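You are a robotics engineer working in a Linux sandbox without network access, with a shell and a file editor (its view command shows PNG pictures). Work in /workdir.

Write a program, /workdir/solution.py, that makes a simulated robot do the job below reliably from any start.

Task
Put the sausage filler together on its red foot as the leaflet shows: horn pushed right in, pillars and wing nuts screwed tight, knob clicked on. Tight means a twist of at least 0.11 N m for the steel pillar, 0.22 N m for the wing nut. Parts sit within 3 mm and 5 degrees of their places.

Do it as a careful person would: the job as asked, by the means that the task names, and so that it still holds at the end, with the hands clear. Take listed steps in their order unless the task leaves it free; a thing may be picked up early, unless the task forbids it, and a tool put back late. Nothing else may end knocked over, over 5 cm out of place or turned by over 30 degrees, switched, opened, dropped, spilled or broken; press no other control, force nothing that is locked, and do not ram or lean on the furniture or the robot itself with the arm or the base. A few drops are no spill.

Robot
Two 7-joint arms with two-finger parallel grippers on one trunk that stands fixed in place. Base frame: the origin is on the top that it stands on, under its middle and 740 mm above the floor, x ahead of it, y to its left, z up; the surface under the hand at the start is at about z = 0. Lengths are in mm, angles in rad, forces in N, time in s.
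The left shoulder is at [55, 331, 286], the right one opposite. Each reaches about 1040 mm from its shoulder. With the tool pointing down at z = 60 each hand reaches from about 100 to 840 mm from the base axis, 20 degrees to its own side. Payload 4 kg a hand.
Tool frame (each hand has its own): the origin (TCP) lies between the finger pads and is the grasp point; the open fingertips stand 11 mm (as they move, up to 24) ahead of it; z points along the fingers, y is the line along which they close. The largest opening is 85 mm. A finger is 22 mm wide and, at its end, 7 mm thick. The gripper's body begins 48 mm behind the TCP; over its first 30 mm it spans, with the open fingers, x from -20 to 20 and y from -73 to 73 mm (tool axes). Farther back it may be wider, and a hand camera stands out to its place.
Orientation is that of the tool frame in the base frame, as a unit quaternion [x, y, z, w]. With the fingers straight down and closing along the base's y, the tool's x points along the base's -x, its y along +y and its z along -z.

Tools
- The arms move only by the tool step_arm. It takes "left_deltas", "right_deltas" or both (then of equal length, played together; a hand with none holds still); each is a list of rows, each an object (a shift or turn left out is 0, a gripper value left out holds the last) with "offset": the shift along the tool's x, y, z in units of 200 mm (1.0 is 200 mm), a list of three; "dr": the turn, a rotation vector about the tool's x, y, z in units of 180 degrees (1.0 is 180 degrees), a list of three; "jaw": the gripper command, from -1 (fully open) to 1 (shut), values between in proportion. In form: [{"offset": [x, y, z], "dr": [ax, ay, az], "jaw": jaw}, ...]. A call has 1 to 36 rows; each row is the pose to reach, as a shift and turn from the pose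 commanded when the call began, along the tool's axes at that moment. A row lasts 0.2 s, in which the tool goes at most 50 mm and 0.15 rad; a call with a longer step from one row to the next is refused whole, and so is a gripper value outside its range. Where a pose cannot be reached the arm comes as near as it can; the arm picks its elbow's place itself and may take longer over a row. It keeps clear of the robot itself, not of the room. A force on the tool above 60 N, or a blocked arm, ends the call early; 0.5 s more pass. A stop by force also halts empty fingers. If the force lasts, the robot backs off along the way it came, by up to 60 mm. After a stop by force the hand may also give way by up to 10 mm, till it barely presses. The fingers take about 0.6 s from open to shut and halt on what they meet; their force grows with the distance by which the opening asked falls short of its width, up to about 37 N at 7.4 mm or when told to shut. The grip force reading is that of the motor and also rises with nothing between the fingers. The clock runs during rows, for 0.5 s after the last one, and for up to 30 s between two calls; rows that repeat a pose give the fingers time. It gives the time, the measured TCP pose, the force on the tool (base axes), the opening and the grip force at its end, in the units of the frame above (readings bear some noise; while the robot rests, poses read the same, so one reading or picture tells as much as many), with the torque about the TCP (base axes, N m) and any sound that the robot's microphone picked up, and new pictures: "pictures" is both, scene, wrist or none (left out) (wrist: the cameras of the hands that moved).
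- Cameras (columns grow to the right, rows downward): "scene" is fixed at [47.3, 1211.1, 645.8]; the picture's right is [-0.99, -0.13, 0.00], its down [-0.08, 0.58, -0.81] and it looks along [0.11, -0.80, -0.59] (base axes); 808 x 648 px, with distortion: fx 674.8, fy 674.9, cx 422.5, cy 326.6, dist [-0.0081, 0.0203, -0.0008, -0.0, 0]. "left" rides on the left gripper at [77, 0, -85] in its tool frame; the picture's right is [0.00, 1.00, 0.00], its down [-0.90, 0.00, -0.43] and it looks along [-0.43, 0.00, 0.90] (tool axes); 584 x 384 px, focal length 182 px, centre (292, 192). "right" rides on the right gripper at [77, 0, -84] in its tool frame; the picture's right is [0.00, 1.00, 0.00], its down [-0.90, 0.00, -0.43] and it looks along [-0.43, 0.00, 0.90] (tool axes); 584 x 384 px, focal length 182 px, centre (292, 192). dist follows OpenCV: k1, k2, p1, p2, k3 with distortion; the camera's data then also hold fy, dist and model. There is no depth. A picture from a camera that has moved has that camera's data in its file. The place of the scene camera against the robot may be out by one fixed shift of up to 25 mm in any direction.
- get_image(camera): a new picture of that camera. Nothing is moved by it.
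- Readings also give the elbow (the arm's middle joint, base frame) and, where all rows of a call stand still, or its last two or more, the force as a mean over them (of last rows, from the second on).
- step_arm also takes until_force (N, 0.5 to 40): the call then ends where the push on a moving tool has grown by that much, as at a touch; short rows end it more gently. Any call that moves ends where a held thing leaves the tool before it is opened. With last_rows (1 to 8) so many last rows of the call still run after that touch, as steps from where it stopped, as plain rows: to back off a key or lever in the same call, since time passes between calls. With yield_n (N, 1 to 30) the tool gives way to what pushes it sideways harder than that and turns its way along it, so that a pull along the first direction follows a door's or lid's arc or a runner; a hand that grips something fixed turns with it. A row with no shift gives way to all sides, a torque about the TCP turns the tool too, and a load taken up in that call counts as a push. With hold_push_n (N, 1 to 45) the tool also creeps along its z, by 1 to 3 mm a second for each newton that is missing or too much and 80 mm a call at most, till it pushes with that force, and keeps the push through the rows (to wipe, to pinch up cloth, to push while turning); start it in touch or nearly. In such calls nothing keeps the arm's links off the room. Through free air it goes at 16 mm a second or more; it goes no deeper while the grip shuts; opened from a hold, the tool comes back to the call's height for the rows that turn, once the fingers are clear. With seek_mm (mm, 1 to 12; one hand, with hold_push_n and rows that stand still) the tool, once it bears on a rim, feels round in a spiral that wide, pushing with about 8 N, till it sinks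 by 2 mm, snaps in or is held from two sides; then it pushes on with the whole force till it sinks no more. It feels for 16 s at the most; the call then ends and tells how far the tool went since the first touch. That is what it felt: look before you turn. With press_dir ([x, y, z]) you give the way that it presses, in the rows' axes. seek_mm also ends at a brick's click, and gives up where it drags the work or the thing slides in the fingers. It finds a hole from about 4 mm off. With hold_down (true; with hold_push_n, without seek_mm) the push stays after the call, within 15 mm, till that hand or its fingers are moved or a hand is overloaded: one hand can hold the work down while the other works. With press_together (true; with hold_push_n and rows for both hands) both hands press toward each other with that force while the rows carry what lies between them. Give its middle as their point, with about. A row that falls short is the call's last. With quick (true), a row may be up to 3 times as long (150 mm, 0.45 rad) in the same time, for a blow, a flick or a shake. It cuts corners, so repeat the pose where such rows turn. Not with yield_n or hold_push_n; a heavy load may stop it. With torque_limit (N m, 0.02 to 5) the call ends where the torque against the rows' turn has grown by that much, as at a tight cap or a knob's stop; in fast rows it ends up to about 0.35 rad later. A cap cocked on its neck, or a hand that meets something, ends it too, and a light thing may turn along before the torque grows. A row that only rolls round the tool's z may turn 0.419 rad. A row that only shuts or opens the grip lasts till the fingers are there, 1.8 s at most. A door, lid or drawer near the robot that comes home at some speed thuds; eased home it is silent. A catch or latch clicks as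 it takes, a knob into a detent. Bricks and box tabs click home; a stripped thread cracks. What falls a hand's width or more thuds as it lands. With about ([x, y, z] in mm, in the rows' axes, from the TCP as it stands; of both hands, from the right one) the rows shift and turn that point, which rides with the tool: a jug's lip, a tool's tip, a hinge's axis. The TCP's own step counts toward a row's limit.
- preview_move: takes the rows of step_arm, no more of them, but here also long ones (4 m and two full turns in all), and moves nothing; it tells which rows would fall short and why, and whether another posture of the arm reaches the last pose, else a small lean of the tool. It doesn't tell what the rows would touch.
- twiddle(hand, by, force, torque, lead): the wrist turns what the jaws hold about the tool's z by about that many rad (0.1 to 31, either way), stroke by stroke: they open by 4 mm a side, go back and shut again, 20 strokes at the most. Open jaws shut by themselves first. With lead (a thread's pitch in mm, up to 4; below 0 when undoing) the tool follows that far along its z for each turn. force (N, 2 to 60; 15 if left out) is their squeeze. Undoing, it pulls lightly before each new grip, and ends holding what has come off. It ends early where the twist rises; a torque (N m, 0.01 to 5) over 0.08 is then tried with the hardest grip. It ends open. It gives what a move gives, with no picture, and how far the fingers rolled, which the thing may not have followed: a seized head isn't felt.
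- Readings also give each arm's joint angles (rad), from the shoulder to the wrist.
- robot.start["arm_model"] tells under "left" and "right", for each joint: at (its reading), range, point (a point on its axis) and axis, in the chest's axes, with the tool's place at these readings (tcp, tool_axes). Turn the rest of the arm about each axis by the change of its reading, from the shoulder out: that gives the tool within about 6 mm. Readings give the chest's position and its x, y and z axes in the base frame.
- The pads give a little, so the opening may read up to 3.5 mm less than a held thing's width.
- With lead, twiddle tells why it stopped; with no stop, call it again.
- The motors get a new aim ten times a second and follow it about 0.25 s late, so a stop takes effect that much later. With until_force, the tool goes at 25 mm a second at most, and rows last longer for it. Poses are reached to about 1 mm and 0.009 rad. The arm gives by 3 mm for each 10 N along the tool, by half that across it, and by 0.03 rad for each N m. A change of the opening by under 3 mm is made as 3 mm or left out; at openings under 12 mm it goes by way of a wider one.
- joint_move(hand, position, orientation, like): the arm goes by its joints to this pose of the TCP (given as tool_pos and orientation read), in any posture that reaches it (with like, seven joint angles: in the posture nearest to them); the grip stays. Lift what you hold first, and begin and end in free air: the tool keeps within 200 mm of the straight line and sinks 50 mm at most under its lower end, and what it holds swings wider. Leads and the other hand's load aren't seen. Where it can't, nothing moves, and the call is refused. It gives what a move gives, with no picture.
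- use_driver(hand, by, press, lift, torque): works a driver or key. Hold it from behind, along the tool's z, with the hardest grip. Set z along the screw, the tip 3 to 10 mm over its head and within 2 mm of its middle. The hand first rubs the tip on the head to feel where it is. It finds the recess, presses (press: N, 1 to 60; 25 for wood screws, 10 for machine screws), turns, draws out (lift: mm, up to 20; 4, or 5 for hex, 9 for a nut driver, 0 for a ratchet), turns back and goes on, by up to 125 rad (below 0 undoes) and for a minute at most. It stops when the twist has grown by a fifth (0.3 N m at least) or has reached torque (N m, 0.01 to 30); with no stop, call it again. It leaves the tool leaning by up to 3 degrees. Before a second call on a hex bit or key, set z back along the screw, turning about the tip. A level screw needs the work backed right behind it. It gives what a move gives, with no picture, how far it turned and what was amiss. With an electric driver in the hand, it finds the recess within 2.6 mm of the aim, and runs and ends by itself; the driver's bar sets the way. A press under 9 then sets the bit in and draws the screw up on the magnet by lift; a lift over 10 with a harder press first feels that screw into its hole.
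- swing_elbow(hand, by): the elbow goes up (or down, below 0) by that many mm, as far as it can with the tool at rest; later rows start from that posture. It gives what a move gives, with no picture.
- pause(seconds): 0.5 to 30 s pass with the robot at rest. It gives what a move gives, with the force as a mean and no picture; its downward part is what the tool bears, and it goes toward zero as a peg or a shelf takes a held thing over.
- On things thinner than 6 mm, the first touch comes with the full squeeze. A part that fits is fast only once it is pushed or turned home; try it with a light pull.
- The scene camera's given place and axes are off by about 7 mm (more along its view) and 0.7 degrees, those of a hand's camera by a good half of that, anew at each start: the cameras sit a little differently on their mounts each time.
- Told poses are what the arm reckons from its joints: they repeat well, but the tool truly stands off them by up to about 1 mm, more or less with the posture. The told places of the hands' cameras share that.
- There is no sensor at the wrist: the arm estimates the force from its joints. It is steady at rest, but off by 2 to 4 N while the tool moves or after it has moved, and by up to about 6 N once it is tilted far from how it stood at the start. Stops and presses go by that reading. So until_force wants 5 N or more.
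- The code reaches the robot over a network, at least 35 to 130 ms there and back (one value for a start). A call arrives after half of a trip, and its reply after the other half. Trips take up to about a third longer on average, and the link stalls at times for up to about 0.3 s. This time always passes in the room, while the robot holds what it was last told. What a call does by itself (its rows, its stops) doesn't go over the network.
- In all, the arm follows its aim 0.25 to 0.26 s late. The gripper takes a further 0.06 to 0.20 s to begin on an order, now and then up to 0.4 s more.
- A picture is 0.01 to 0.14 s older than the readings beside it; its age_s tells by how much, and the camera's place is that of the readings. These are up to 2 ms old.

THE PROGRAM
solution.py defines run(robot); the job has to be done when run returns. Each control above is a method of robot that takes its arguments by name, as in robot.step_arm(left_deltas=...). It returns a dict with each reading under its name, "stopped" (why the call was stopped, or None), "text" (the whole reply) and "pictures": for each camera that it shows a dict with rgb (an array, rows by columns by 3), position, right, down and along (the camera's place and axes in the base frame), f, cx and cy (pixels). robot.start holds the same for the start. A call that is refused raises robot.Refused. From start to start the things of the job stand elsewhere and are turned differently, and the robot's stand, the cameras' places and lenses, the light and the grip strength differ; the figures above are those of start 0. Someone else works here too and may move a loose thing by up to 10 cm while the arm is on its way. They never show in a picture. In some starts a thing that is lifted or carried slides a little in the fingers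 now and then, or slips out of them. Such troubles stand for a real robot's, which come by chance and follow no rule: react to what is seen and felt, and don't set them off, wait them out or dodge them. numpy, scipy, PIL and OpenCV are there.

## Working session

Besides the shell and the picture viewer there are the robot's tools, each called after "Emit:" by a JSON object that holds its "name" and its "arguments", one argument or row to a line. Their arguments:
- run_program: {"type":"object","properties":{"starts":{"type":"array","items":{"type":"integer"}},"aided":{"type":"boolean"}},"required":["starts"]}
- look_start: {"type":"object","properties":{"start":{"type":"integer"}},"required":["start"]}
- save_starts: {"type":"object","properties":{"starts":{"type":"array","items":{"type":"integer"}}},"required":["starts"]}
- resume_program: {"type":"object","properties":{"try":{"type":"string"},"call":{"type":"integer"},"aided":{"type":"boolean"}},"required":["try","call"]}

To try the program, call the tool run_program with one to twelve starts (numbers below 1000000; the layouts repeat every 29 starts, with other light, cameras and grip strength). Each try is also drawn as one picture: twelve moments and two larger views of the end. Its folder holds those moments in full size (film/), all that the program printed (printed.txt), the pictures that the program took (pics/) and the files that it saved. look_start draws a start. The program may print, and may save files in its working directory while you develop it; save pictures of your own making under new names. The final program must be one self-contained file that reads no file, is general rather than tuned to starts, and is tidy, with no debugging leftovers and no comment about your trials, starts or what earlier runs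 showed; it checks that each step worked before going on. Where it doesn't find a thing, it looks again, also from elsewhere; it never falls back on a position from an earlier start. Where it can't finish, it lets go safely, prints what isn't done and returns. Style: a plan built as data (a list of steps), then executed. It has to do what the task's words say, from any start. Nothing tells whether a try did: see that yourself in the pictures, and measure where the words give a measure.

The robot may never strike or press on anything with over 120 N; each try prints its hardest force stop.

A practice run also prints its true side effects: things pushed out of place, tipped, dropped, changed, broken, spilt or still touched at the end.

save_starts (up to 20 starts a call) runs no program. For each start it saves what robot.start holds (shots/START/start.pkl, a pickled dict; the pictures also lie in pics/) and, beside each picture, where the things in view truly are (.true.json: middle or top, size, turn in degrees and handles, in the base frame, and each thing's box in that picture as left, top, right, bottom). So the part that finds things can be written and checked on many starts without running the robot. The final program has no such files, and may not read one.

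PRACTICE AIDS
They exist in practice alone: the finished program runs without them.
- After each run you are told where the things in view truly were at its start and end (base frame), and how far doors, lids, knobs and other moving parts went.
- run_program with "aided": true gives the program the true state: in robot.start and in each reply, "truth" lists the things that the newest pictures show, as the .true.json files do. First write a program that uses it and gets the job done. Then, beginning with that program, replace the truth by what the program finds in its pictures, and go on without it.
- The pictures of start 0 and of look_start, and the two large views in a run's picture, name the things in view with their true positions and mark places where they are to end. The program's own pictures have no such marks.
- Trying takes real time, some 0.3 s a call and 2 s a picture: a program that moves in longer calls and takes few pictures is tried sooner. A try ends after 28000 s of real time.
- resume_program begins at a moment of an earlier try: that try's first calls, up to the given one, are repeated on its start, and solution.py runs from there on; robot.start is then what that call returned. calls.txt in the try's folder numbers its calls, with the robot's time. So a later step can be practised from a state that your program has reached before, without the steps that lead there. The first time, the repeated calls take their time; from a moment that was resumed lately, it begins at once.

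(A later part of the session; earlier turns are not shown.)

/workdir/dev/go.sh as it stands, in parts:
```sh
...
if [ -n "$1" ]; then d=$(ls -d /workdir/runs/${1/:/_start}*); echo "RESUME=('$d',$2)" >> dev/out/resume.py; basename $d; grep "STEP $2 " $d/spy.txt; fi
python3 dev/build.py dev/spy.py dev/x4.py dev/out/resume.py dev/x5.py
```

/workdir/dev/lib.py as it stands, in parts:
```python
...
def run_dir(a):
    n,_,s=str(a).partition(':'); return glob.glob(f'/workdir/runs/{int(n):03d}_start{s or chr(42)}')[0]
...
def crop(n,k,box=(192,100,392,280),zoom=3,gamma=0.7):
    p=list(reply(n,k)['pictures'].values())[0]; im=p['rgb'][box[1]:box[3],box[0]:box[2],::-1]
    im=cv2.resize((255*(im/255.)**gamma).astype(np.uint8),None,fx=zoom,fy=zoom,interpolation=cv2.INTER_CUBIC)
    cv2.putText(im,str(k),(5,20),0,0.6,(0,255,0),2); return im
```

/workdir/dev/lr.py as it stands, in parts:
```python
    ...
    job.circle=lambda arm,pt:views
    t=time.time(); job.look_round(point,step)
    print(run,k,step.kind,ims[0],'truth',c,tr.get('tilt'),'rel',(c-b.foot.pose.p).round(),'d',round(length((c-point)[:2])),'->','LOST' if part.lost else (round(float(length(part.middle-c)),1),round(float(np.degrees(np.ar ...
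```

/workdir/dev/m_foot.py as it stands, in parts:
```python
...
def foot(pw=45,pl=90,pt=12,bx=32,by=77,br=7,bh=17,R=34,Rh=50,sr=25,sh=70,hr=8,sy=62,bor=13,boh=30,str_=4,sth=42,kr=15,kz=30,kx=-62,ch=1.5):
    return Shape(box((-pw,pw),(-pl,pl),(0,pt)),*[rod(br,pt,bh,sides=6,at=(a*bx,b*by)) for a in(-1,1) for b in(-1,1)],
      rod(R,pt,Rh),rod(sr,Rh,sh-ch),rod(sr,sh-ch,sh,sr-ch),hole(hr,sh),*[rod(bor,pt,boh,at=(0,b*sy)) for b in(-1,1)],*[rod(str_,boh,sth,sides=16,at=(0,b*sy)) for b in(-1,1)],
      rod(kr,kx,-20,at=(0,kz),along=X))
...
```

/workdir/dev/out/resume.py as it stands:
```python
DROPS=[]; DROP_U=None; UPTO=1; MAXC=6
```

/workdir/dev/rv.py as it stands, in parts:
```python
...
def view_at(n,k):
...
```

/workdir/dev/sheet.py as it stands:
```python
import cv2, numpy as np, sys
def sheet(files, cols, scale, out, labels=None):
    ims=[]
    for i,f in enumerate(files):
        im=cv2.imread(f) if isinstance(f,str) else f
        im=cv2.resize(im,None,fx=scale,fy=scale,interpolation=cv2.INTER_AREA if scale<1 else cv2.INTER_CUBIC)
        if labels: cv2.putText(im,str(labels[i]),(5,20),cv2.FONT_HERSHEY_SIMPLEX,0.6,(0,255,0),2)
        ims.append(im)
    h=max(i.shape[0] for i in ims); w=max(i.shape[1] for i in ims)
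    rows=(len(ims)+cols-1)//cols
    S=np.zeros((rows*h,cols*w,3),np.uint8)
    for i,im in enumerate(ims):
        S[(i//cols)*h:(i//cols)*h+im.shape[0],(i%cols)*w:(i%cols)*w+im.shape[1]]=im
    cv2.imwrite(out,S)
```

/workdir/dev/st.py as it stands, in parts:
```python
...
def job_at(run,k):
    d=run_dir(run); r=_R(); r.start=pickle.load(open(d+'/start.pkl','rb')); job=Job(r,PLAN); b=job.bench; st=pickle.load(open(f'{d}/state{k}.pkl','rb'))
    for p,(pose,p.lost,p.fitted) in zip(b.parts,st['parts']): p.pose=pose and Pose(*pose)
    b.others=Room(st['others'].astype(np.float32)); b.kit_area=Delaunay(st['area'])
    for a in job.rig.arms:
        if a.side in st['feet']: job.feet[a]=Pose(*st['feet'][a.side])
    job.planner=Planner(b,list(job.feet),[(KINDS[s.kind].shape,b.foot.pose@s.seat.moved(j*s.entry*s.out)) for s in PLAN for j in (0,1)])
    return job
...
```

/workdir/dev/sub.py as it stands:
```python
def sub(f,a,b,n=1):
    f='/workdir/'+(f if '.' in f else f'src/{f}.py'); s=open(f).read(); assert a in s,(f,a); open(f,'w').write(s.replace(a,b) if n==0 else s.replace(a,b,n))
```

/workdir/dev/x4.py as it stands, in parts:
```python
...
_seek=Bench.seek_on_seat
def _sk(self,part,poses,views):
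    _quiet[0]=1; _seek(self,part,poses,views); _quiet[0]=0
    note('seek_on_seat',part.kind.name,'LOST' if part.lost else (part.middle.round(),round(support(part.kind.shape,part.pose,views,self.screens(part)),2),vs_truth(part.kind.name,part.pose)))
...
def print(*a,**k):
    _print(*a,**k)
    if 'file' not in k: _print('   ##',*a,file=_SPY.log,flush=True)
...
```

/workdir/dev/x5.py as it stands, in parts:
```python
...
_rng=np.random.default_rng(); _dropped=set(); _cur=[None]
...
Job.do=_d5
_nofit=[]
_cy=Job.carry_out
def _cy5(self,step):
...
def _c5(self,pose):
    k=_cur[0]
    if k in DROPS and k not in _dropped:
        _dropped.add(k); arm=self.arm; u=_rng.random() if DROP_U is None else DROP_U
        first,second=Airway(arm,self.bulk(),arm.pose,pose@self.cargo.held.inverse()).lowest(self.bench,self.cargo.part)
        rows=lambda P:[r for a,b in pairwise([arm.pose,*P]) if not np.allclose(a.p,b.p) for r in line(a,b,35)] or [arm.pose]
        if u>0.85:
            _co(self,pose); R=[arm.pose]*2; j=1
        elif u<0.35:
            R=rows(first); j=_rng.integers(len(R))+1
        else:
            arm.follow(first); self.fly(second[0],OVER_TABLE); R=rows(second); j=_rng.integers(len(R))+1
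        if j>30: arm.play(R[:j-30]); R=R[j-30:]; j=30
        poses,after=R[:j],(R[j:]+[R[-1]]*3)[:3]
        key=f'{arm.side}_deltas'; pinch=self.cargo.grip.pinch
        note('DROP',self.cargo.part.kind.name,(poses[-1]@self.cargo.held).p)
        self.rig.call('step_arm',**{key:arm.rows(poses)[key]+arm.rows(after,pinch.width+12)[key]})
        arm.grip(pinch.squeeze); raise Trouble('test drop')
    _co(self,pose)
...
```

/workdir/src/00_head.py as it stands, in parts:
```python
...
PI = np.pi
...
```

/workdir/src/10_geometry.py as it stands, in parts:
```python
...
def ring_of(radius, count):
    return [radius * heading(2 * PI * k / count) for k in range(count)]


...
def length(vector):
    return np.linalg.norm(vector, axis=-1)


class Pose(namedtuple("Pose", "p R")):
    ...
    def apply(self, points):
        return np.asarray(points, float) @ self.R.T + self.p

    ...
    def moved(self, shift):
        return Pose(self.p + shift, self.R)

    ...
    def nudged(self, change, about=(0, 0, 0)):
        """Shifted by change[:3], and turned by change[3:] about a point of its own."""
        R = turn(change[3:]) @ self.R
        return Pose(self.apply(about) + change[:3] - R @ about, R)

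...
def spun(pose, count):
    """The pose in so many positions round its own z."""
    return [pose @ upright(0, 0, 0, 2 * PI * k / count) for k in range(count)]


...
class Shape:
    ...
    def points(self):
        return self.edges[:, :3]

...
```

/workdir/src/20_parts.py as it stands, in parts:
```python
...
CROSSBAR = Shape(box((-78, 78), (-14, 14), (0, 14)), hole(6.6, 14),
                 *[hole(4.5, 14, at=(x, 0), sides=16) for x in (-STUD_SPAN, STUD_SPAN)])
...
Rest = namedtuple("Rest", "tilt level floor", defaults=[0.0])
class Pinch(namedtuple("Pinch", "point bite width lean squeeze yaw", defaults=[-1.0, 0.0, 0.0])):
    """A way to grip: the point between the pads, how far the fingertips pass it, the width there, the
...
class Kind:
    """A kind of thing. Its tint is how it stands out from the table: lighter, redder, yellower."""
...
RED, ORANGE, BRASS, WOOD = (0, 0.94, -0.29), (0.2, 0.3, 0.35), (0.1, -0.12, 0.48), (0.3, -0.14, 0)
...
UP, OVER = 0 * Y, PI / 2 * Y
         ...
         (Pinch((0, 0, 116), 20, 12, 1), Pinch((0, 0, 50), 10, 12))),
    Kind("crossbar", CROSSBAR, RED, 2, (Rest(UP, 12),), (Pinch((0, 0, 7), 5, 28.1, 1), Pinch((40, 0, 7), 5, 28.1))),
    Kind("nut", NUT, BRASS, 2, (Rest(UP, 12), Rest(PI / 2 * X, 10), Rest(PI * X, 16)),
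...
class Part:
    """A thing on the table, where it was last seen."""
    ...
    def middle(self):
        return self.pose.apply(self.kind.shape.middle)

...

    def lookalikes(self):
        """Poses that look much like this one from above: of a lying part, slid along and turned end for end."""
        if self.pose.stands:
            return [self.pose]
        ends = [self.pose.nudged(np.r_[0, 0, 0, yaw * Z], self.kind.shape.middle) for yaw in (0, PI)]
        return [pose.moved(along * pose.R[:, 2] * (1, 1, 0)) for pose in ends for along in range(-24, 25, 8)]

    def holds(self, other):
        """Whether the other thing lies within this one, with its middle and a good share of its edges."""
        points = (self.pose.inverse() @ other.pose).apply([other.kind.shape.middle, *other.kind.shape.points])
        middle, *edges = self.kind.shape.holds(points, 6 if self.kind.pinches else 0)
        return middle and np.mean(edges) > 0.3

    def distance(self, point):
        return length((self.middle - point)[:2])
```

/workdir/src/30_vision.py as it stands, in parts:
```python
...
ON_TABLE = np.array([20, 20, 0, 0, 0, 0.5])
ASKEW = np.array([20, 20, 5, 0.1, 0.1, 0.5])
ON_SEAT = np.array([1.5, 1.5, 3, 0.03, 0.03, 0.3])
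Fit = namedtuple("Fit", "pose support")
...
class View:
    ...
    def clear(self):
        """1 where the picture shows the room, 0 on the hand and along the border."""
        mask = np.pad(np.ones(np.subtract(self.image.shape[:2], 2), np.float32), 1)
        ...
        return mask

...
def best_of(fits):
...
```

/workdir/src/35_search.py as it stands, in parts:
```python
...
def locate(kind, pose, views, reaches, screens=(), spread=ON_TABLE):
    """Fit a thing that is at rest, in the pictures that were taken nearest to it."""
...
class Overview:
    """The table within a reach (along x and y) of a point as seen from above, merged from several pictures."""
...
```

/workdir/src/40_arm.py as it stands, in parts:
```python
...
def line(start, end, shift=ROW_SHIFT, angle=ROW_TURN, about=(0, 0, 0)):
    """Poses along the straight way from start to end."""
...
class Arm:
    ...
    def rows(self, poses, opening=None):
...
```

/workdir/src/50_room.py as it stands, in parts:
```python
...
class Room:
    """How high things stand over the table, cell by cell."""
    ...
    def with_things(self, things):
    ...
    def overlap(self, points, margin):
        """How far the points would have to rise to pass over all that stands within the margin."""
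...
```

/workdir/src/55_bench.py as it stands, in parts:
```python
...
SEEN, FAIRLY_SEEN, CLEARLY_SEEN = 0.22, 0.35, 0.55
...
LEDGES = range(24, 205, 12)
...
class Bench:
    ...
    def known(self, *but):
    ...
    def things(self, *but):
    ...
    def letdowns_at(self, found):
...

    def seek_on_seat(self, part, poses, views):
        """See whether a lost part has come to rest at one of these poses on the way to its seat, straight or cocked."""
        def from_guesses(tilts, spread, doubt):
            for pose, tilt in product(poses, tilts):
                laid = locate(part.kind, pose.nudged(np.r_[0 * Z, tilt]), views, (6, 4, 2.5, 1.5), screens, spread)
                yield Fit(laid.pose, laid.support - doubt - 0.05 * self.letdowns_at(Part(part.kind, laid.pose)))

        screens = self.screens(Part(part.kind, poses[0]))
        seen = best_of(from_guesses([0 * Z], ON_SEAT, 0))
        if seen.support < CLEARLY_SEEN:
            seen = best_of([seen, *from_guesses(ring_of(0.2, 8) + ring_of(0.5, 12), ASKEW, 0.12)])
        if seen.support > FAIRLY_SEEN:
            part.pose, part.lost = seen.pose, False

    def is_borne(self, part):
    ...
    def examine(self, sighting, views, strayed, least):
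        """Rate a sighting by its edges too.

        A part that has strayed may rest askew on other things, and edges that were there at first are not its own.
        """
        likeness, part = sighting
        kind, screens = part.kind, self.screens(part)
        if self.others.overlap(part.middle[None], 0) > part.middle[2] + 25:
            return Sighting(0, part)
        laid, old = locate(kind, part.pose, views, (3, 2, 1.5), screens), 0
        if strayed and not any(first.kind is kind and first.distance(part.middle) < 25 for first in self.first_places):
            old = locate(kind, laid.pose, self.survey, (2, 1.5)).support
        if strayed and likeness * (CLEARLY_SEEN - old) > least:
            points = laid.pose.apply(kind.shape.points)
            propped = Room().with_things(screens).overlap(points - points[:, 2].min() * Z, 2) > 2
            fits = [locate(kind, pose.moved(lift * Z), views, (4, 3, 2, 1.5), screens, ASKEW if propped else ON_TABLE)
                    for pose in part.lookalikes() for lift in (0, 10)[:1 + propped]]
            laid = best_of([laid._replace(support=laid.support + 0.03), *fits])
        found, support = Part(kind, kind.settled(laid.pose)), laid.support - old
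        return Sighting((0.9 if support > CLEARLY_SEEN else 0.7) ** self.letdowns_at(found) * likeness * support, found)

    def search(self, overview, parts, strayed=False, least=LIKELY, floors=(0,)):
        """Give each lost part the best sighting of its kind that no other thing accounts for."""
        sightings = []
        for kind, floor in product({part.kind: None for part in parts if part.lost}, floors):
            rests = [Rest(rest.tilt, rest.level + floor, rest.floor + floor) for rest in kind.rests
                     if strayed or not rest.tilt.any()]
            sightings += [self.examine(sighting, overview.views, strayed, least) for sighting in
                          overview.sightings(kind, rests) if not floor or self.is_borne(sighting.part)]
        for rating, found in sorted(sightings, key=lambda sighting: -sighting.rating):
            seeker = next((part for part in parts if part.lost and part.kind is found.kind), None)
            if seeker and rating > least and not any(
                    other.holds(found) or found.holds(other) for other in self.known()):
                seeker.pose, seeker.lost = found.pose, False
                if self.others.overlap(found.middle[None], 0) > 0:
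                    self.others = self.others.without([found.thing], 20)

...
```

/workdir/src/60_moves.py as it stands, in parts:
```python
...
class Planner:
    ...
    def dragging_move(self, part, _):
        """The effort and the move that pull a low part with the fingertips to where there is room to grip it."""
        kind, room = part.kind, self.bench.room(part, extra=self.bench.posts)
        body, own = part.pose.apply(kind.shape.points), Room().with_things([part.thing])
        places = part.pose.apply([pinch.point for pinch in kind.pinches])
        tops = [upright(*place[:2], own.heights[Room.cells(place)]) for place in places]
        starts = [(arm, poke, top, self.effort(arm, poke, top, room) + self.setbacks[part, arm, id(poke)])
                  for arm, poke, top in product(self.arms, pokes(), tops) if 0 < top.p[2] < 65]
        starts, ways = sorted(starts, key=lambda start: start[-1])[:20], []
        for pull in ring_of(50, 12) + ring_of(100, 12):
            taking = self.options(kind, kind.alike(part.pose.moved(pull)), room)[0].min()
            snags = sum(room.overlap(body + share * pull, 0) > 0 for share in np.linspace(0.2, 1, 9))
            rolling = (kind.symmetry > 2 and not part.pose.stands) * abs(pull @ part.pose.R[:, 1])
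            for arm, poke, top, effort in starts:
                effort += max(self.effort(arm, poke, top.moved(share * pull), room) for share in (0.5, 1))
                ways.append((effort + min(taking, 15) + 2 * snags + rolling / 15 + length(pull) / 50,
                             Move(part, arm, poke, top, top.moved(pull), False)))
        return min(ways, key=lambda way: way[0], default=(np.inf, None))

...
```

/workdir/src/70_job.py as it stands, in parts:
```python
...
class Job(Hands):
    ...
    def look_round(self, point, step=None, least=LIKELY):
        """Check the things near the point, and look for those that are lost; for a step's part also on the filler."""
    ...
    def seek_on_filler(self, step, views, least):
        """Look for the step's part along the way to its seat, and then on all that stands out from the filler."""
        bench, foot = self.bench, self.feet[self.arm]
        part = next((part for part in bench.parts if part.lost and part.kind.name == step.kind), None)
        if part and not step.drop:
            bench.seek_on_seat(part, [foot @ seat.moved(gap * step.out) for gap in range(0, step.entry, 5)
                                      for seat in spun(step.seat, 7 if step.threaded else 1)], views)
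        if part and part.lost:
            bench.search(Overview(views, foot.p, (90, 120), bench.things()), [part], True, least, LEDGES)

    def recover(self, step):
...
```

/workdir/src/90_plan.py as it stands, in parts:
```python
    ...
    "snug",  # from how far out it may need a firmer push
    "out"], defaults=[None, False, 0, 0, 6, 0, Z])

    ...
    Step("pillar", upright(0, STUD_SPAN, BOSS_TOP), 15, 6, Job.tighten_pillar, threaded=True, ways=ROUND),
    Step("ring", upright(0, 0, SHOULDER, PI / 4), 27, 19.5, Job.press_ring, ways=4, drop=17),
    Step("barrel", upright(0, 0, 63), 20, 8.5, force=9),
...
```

View /workdir/dev/out/a.png

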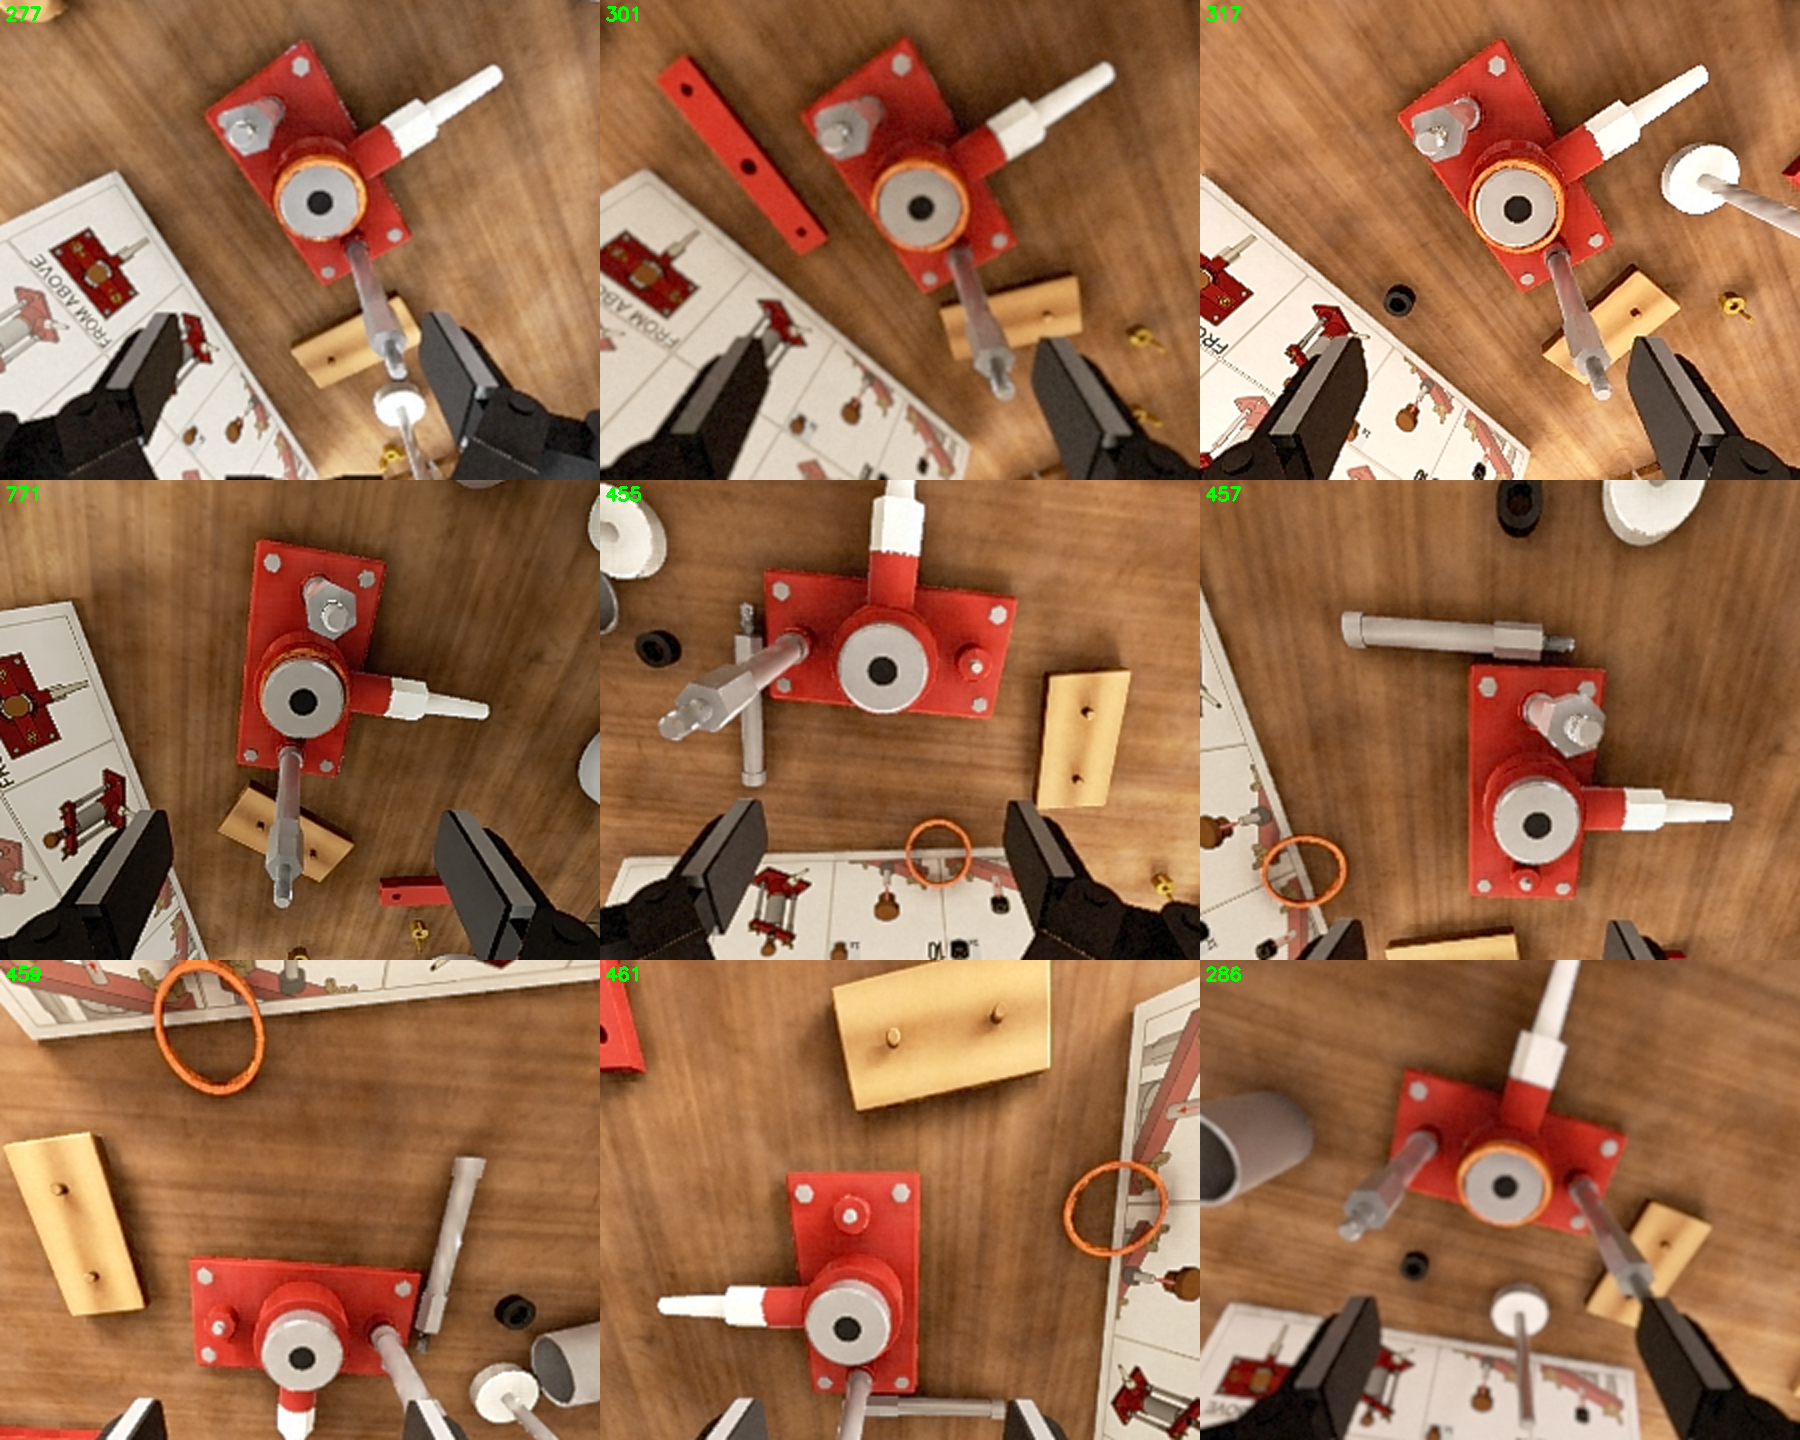

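```bash
cd /workdir && cat > dev/p.py <<'E'
from sub import sub
sub('55_bench','''    def seek_on_seat(self, part, poses, views):
        """See whether a lost part has come to rest at one of these poses on the way to its seat, straight or cocked."""
        def from_guesses(tilts, spread, doubt):
            for pose, tilt in product(poses, tilts):
                laid = locate(part.kind, pose.nudged(np.r_[0 * Z, tilt]), views, (6, 4, 2.5, 1.5), screens, spread)
                yield Fit(laid.pose, laid.support - doubt - 0.05 * self.letdowns_at(Part(part.kind, laid.pose)))

        screens = self.screens(Part(part.kind, poses[0]))
        seen = best_of(from_guesses([0 * Z], ON_SEAT, 0))
        if seen.support < CLEARLY_SEEN:
            seen = best_of([seen, *from_guesses(ring_of(0.2, 8) + ring_of(0.5, 12), ASKEW, 0.12)])
        if seen.support > FAIRLY_SEEN:
            part.pose, part.lost = seen.pose, False
''','''    def seek_on_seat(self, part, poses, views, least):
        """See whether a lost part has come to rest at one of these poses on the way to its seat, straight or cocked."""
        def from_guesses(tilts, spread, bar):
            for pose, tilt in product(poses, tilts):
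                laid = locate(part.kind, pose.nudged(np.r_[0 * Z, tilt]), views, (6, 4, 2.5, 1.5), screens, spread)
                yield laid.support - bar - 0.05 * self.letdowns_at(Part(part.kind, laid.pose)), laid.pose

        screens = self.screens(Part(part.kind, poses[0]))
        fits = list(from_guesses([0 * Z], ON_SEAT, least))
        if max(margin for margin, _ in fits) < 0.2:
            fits += from_guesses(ring_of(0.2, 8) + ring_of(0.5, 12), ASKEW, max(least + 0.03, 0.47))
        margin, pose = max(fits, key=lambda found: found[0])
        if margin > 0:
            part.pose, part.lost = pose, False
''')
sub('55_bench','''            points = laid.pose.apply(kind.shape.points)
            propped = Room().with_things(screens).overlap(points - points[:, 2].min() * Z, 2) > 2
''','''            propped = self.others.with_things(screens).overlap(laid.pose.apply(kind.shape.points) * (1, 1, 0), 2) > 2
''')
sub('70_job','''        if part and not step.drop:
            bench.seek_on_seat(part, [foot @ seat.moved(gap * step.out) for gap in range(0, step.entry, 5)
                                      for seat in spun(step.seat, 7 if step.threaded else 1)], views)
        if part and part.lost:
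            bench.search(Overview(views, foot.p, (90, 120), bench.things()), [part], True, least, LEDGES)
''','''        poses = [foot @ seat.moved(gap * step.out) for gap in range(0, step.entry, 5)
                 for seat in spun(step.seat, 7 if step.threaded else 1)]
        if part:
            bench.seek_on_seat(part, poses, views, step.shown)
            bench.search(Overview(views, foot.p, (90, 120), bench.things()), [part], True, least, LEDGES)
''')
sub('90_plan','''    "out"], defaults=[None, False, 0, 0, 6, 0, Z])''','''    "shown",  # how well its outline must show there, so as not to take the bare seat's for it
    "out"], defaults=[None, False, 0, 0, 6, 0, FAIRLY_SEEN, Z])''')
sub('90_plan','ways=4, drop=17)','ways=4, drop=17, shown=0.5)')
sub('20_parts','''    Kind("crossbar", CROSSBAR, RED, 2, (Rest(UP, 12),), (Pinch((0, 0, 7), 5, 28.1, 1), Pinch((40, 0, 7), 5, 28.1))),''','''    Kind("crossbar", CROSSBAR, RED, 2, (Rest(UP, 12), Rest(PI / 2 * X, 26)),
         (Pinch((0, 0, 7), 5, 28.1, 1), Pinch((40, 0, 7), 5, 28.1))),''')
sub('60_moves','''            rolling = (kind.symmetry > 2 and not part.pose.stands) * abs(pull @ part.pose.R[:, 1])
''','''            crosswise = (not part.pose.stands) * length(np.cross(pull, part.pose.R[:, 2]))
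''')
sub('60_moves','rolling / 15','crosswise / 15')
sub('60_moves','''pull a low part with the fingertips to where there is room to grip it."""''','''pull a low part with the fingertips to where there is room to grip it.

        One that lies on its side is pulled along its axis: a round one then doesn't roll, and a flat one tips back.
        """''')
sub('dev/x4.py','def _sk(self,part,poses,views):\n    _quiet[0]=1; _seek(self,part,poses,views)','def _sk(self,part,poses,views,*a):\n    _quiet[0]=1; _seek(self,part,poses,views,*a)')
sub('dev/lr.py',"    t=time.time(); job.look_round(point,step)\n","    if os.environ.get('K') and step.kind not in os.environ['K']: continue\n    t=time.time(); job.look_round(point,step)\n")
E
python3 dev/p.py; export OMP_NUM_THREADS=1 OPENBLAS_NUM_THREADS=1 K=ring,crossbar; (timeout 570 python3 -u dev/lr.py 0 near > dev/out/t0.txt 2>&1 & timeout 570 python3 -u dev/lr.py 1 near > dev/out/t1.txt 2>&1; wait); cat dev/out/t0.txt dev/out/t1.txt
```

```text
046:62 3 ring 277 truth [310. 370.  68.] 13 rel [ 0.  0. 68.] d 17 -> (0.3, 13) 9 s
049:70 3 ring 455 truth [487. 134.  20.] 35 rel [176.  64.  20.] d 159 -> (3.0, 21) 36 s
052:131 6 crossbar 358 truth [ 115. -102.    7.] 0 rel [-195.   78.    7.] d 153 -> (0.6, 0) 6 s
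053:95 3 ring 301 truth [311. 370.  70.] 14 rel [ 0. -0. 70.] d 16 -> (0.9, 14) 7 s
065:115 3 ring 771 truth [309. -30.  59.] 0 rel [-2. -1. 59.] d 1 -> (1.7, 21) 7 s
046:61 3 ring 317 truth [311. 370.  70.] 13 rel [ 0. -0. 70.] d 16 -> (0.3, 13) 9 s
049:66 6 crossbar 915 truth [135. 404.  14.] 90 rel [-175.   34.   14.] d 177 -> (0.5, 91) 20 s
049:66 6 crossbar 993 truth [132. 403.  14.] 90 rel [-178.   33.   14.] d 177 -> (0.2, 90) 23 s
049:66 6 crossbar 1014 truth [129. 402.  14.] 90 rel [-181.   32.   14.] d 182 -> (0.7, 90) 22 s
051:102 3 ring 253 truth [ 285. -133.   41.] 111 rel [-25.  47.  41.] d 54 -> LOST 12 s
053:96 3 ring 286 truth [311. 170.  70.] 15 rel [-0. -1. 70.] d 1 -> (0.6, 15) 10 s
061:97 3 ring 240 truth [298. 509.  13.] 162 rel [-12. 140.  13.] d 51 -> (9.0, 0) 12 s
067:141 3 ring 384 truth [  98. -181.    4.] 0 rel [-213. -152.    4.] d 155 -> (0.4, 0) 9 s
067:141 6 crossbar 567 truth [204. -86.  14.] 175 rel [-107.  -57.   14.] d 120 -> (0.4, 6) 5 s
```

```bash
cd /workdir && cat > dev/t.py <<'E'
from lib import *
import rv
from st import job_at
ims=[]
for run,k0 in (('61:97',240),('51:102',253),('49:70',455)):
    d=run_dir(run); F=sorted(int(os.path.basename(f)[1:5]) for f in glob.glob(d+'/r0*.pkl'))
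    ks=[k for k in F if k>=k0][:4]
    job=job_at(run,3); b=job.bench; views=[rv.view_at(run,j)[0] for j in ks]; part=b.parts[5]; part.lost=True; part.pose=None
    b.survey=[rv.view_at(run,k)[0] for k in F[:32]]
    S=[]; ex=b.examine
    def e(sg,*a):
        r=ex(sg,*a); f=r.part; S.append((round(float(r.rating),2),round(float(sg.rating),2),*f.middle.round().astype(int).tolist(),round(np.degrees(np.arccos(min(1,f.pose.R[2,2])))),[o.kind.name for o in b.known() if o.holds(f) or f.holds(o)])); return r
    b.examine=e
    for least in (0.24,0.12):
        S.clear(); part.lost=True; b.search(Overview(views,b.foot.pose.p,(230,230),b.things()),[part],True,least); print(run,least,sorted(S)[::-1][:3])
    S.clear(); part.lost=True; b.search(Overview(views,b.foot.pose.p,(90,120),b.things()),[part],True,0.19,LEDGES); print(run,'ledge',sorted(S)[::-1][:3])
    if run!='49:70': ims+= [crop(run,k,(162,40,422,280),2) for k in ks]
cv2.imwrite('/workdir/dev/out/a.png',np.vstack([np.hstack(ims[i:i+4]) for i in (0,4)]))
E
python3 dev/t.py
```

```text
61:97 0.24 [(0.12, 0.25, 298, 508, 4, 0, []), (0.03, 0.17, 294, 429, 4, 0, ['foot']), (0.03, 0.16, 327, 429, 4, 0, ['foot'])]
61:97 0.12 [(0.12, 0.25, 298, 508, 4, 0, []), (0.03, 0.17, 294, 429, 4, 0, ['foot']), (0.03, 0.16, 327, 429, 4, 0, ['foot'])]
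61:97 ledge [(0.02, 0.14, 308, 367, 52, 0, ['foot']), (0.01, 0.17, 275, 462, 28, 0, []), (0.01, 0.14, 274, 462, 40, 0, [])]
51:102 0.24 [(0.04, 0.2, 326, -242, 4, 0, ['foot']), (0.02, 0.22, 292, -119, 4, 0, ['foot']), (-0.0, 0.18, 451, -6, 4, 0, [])]
51:102 0.12 [(0.04, 0.2, 326, -242, 4, 0, ['foot']), (0.02, 0.22, 292, -119, 4, 0, ['foot']), (-0.0, 0.18, 451, -6, 4, 0, [])]
51:102 ledge [(0.02, 0.18, 285, -147, 52, 0, []), (0.02, 0.15, 286, -145, 40, 0, []), (0.01, 0.15, 322, -105, 40, 0, [])]
49:70 0.24 [(0.11, 0.36, 490, 135, 4, 0, []), (-0.0, 0.22, 216, 251, 4, 0, []), (-0.0, 0.18, 382, 10, 4, 0, [])]
49:70 0.12 [(0.17, 0.36, 488, 134, 18, 21, []), (-0.0, 0.22, 216, 251, 4, 0, []), (-0.0, 0.18, 382, 10, 4, 0, [])]
49:70 ledge [(0.01, 0.18, 364, 32, 64, 0, []), (0.01, 0.16, 363, 31, 52, 0, []), (-0.0, 0.16, 295, 14, 64, 0, [])]
```

View /workdir/dev/out/a.png

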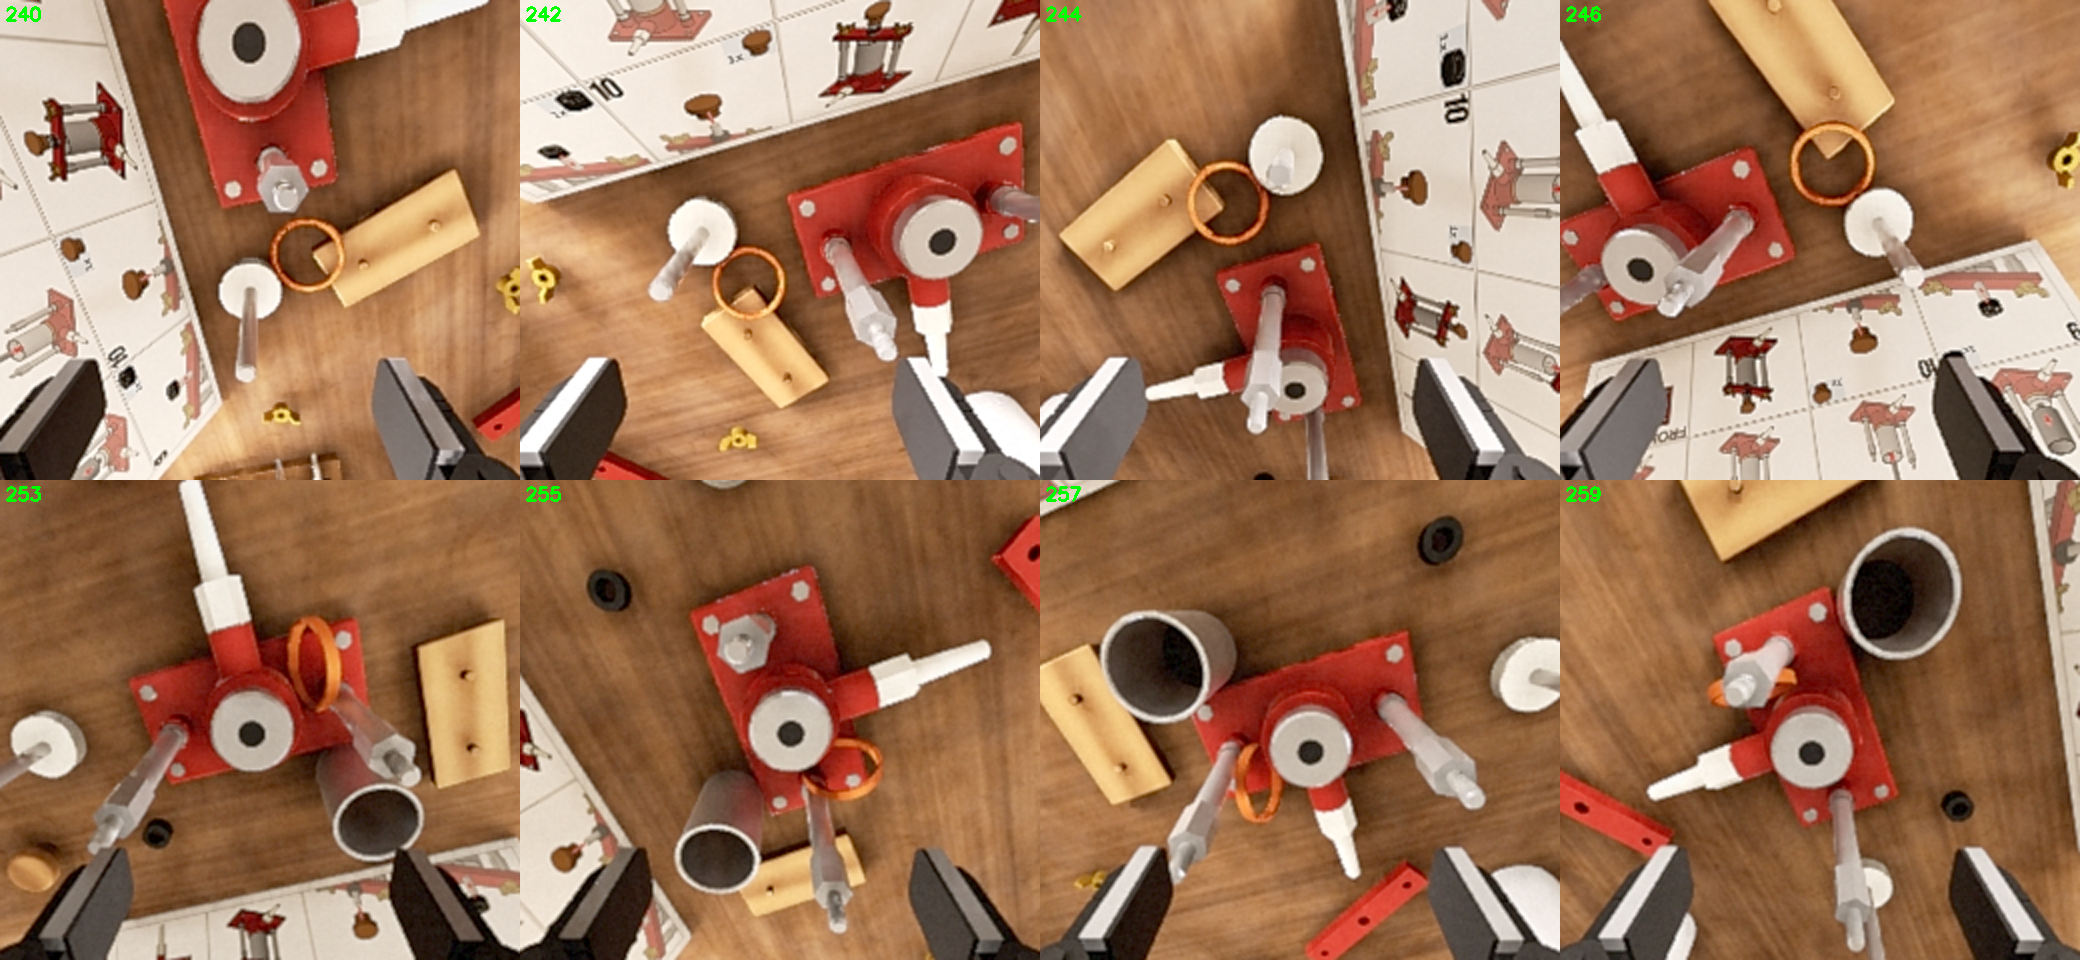

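```bash
cd /workdir && cat > dev/p.py <<'E'
from sub import sub
sub('55_bench','''        if strayed and likeness * (CLEARLY_SEEN - old) > least:
''','''        if strayed and likeness * (max(CLEARLY_SEEN, laid.support + 0.25) - old) > least:
''')
sub('55_bench','''            fits = [locate(kind, pose.moved(lift * Z), views, (4, 3, 2, 1.5), screens, ASKEW if propped else ON_TABLE)
                    for pose in part.lookalikes() for lift in (0, 10)[:1 + propped]]
''','''            fits = [locate(kind, pose, views, (4, 3, 2, 1.5), screens, ASKEW if propped else ON_TABLE)
                    for pose in part.lookalikes(propped)]
''')
sub('55_bench','floors=(0,)):','floors=(0, 12)):')
sub('55_bench','if strayed or not rest.tilt.any()]','if strayed or not (floor or rest.tilt.any())]')
sub('20_parts','''    def lookalikes(self):
        """Poses that look much like this one from above: of a lying part, slid along and turned end for end."""
        if self.pose.stands:
            return [self.pose]
        ends = [self.pose.nudged(np.r_[0, 0, 0, yaw * Z], self.kind.shape.middle) for yaw in (0, PI)]
        return [pose.moved(along * pose.R[:, 2] * (1, 1, 0)) for pose in ends for along in range(-24, 25, 8)]
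''','''    def lookalikes(self, propped):
        """Poses much like this from above: slid along and end for end if it lies, raised or tipped if it's propped."""
        pose, middle = self.pose, self.kind.shape.middle
        if pose.stands:
            return [pose] + propped * [pose.nudged(np.r_[10 * Z, tilt], middle) for tilt in (0 * Z, *ring_of(0.5, 6))]
        return [end.moved(along * end.R[:, 2] * (1, 1, 0) + lift * Z)
                for end in (pose, pose.nudged(np.r_[0 * Z, PI * Z], middle))
                for along in range(-24, 25, 8) for lift in (0, 10)[:1 + propped]]
''')
sub('55_bench','''            propped = self.others.with_things(screens).overlap(laid.pose.apply(kind.shape.points) * (1, 1, 0), 2) > 2
''','''            footprint = laid.pose.apply(kind.shape.points) * (1, 1, 0)
            propped = bool(self.others.with_things(screens).overlap(footprint, 2) > 2)
''')
E
python3 dev/p.py; time python3 dev/t.py
```

```text
61:97 0.24 [(0.13, 0.25, 299, 508, 16, 0, []), (0.12, 0.25, 298, 508, 4, 0, []), (0.03, 0.17, 294, 429, 4, 0, ['foot'])]
61:97 0.12 [(0.16, 0.25, 298, 508, 14, 20, []), (0.16, 0.25, 298, 508, 14, 19, []), (0.03, 0.17, 294, 429, 4, 0, ['foot'])]
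61:97 ledge [(0.02, 0.14, 308, 367, 52, 0, ['foot']), (0.01, 0.17, 275, 462, 28, 0, []), (0.01, 0.14, 274, 462, 40, 0, [])]
51:102 0.24 [(0.04, 0.2, 326, -242, 4, 0, ['foot']), (0.02, 0.22, 292, -119, 4, 0, ['foot']), (0.02, 0.2, 287, -120, 16, 0, [])]
51:102 0.12 [(0.04, 0.2, 326, -242, 4, 0, ['foot']), (0.02, 0.22, 292, -119, 4, 0, ['foot']), (0.02, 0.2, 287, -120, 16, 0, [])]
51:102 ledge [(0.02, 0.18, 285, -147, 52, 0, []), (0.02, 0.15, 286, -145, 40, 0, []), (0.01, 0.15, 322, -105, 40, 0, [])]
49:70 0.24 [(0.13, 0.38, 488, 134, 16, 0, []), (0.11, 0.36, 490, 135, 4, 0, []), (0.01, 0.19, 370, -74, 16, 0, [])]
49:70 0.12 [(0.23, 0.38, 488, 134, 20, 34, []), (0.21, 0.36, 488, 134, 20, 33, []), (0.01, 0.19, 370, -74, 16, 0, [])]
49:70 ledge [(0.01, 0.18, 364, 32, 64, 0, []), (0.01, 0.16, 363, 31, 52, 0, []), (-0.0, 0.16, 295, 14, 64, 0, [])]
real	0m16.230s
user	0m15.901s
sys	0m0.480s
```

```bash
cd /workdir && cat > dev/p.py <<'E'
from sub import sub
sub('dev/x5.py','''    if k in DROPS and k not in _dropped:
        _dropped.add(k); arm''','''    if k in _todo and self.bench.foot.distance(pose.p)<140 and (pose.p[2]>40 or k==0):
        _todo.remove(k); _dropped.add(k); arm''')
sub('dev/x5.py','_nofit=[]\n','_nofit=[]; _todo=list(DROPS)\n')
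sub('dev/x5.py','''R=rows(second); j=_rng.integers(len(R))+1
''','''R=rows(second); j=_rng.integers(len(R))+1
            if u==0.8:
                far=_rng.uniform(2,30); G=R[-1]; R=[]
                for a,b in pairwise([arm.pose,*second]):
                    if not np.allclose(a.p,b.p): R+=line(a,b,35 if length((b.p-G.p)[:2])>60 else 8)
                j=max(1,next(i for i,r in enumerate(R) if length((r.p-G.p)[:2])<far)-1)
''')
E
python3 dev/p.py; echo "DROPS=[3,6,7,7,8,9,9,10,10]; DROP_U=0.8; UPTO=None; MAXC=32; RESUME=('/workdir/dev/clean/073_start321',3)" > dev/out/resume.py; python3 dev/build.py dev/spy.py dev/x4.py dev/out/resume.py dev/x5.py
```

```text
(no output)
```

Emit:
{"name": "resume_program", "arguments": {
  "try": "073_start321",
  "call": 229,
  "aided": true
}}

```text
start 321: the program crashed; ended at 2902 s after 891 calls; force stops 0; side effects: none; picture: runs/074_start321/film.png
truly, at the start (base frame, mm): orange seal ring middle [301.0, -291.0, 4.0], turned 140.0 degrees; steel barrel middle [162.0, -394.0, 45.0], turned -155.0 degrees; white piston middle [391.0, -197.0, 66.0], turned 45.0 degrees; red crossbar middle [86.0, 117.0, 7.0], turned 172.0 degrees; rubber buffer middle [189.0, -151.0, 7.0], turned 143.0 degrees; white filling horn middle [375.0, 28.0, 13.0], turned -78.0 degrees; steel pillar middle [198.0, -9.0, 88.0], turned -51.0 degrees; steel pillar middle [245.0, 29.0, 88.0], turned -51.0 degrees; wing nut middle [223.0, 109.0, 11.0], turned -56.0 degrees; wing nut middle [402.0, 147.0, 11.0], turned -139.0 degrees; wooden push knob middle [540.0, -329.0, 17.0], turned 80.0 degrees; green resistor block middle [364.0, -496.0, 11.0], turned -87.0 degrees; sausage filler leaflet middle [583.0,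 -43.0, 133.0], turned -79.0 degrees; blue link middle [302.0, -497.0, 8.0], turned -87.0 degrees; blue link middle [357.0, -580.0, 8.0], turned -94.0 degrees; blue link middle [295.0, -577.0, 8.0], turned -89.0 degrees
truly, at the end (base frame, mm): orange seal ring middle [310.0, -130.0, 59.0], turned 38.0 degrees; steel barrel middle [310.0, -130.0, 108.0], turned -20.0 degrees; white piston middle [310.0, -130.0, 141.0], turned -90.0 degrees; red crossbar middle [310.0, -130.0, 161.0], turned 91.0 degrees; rubber buffer middle [309.0, -131.0, 175.0], turned -7.0 degrees; white filling horn middle [220.0, -130.0, 32.0], turned -90.0 degrees; steel pillar middle [310.0, -68.0, 102.0], turned 45.0 degrees; steel pillar middle [310.0, -192.0, 102.0], turned 46.0 degrees; wing nut middle [310.0, -68.0, 184.0], turned -36.0 degrees; wing nut middle [310.0, -192.0, 184.0], turned -127.0 degrees; wooden push knob middle [491.0, -168.0, 18.0], turned 162.0 degrees; pillar block middle [221.0, 11.0, 13.0], turned 39.0 degrees; white back panel middle [332.0, 325.0, 112.0], turned 90.0 degrees; clear front panel middle [372.0, 325.0, 112.0], turned 90.0 degrees; biltong box leaflet middle [202.0, 715.0, 133.0], turned 90.0 degrees; notched end panel middle [412.0, 325.0, 112.0], turned 90.0 degrees
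horn: done
pillar: done
pillar: done
ring: the ring is not where it was
ring: the ring is not to be felt on the spigot
ring: done
barrel: done
piston: done
crossbar: test drop
crossbar: done
nut: the nut is not where it was
nut: test drop
nut: test drop
nut: the grip on the nut reads 0.0 mm
nut: the grip on the nut reads 24.1 mm
nut: done
nut: the grip on the nut reads 26.0 mm
nut: the grip on the nut reads 0.0 mm
nut: the part slipped out of the fingers
nut: the grip on the nut reads 0.0 mm
nut: the grip on the nut reads 0.0 mm
nut: the grip on the nut reads 0.0 mm
nut: the nut did not come down as meant
nut: test drop
nut: the part slipped out of the fingers
nut: done
buffer: test drop
buffer: the part slipped out of the fingers
buffer: done
knob: test drop
knob: the knob is not where it was
Traceback (most recent call last):
  File "solution.py", line 1994, in run
    _run(_SPY)
    ~~~~^^^^^^
  File "solution.py", line 1858, in run
    job.do(left[0])
    ~~~~~~^^^^^^^^^
  File "solution.py", line 1992, in <lambda>
    do=job.do; job.do=lambda step: None if [i for i,s in enumerate(PLAN) if s is step][0]<k else do(step)
                                                                                                 ~~^^^^^^
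  File "solution.py", line 2003, in _d5
    try: _do5(self,step)
         ~~~~^^^^^^^^^^^
  File "solution.py", line 1962, in _d
    _do(self,step)
    ~~~^^^^^^^^^^^
  File "solution.py", line 1800, in do
    if self.carry_out(step):
       ~~~~~~~~~~~~~~^^^^^^
  File "solution.py", line 2057, in _c7
    if _n7[0]>MAXC: raise RuntimeError('test cap')
                    ^^^^^^^^^^^^^^^^^^^^^^^^^^^^^^
RuntimeError: test cap
```

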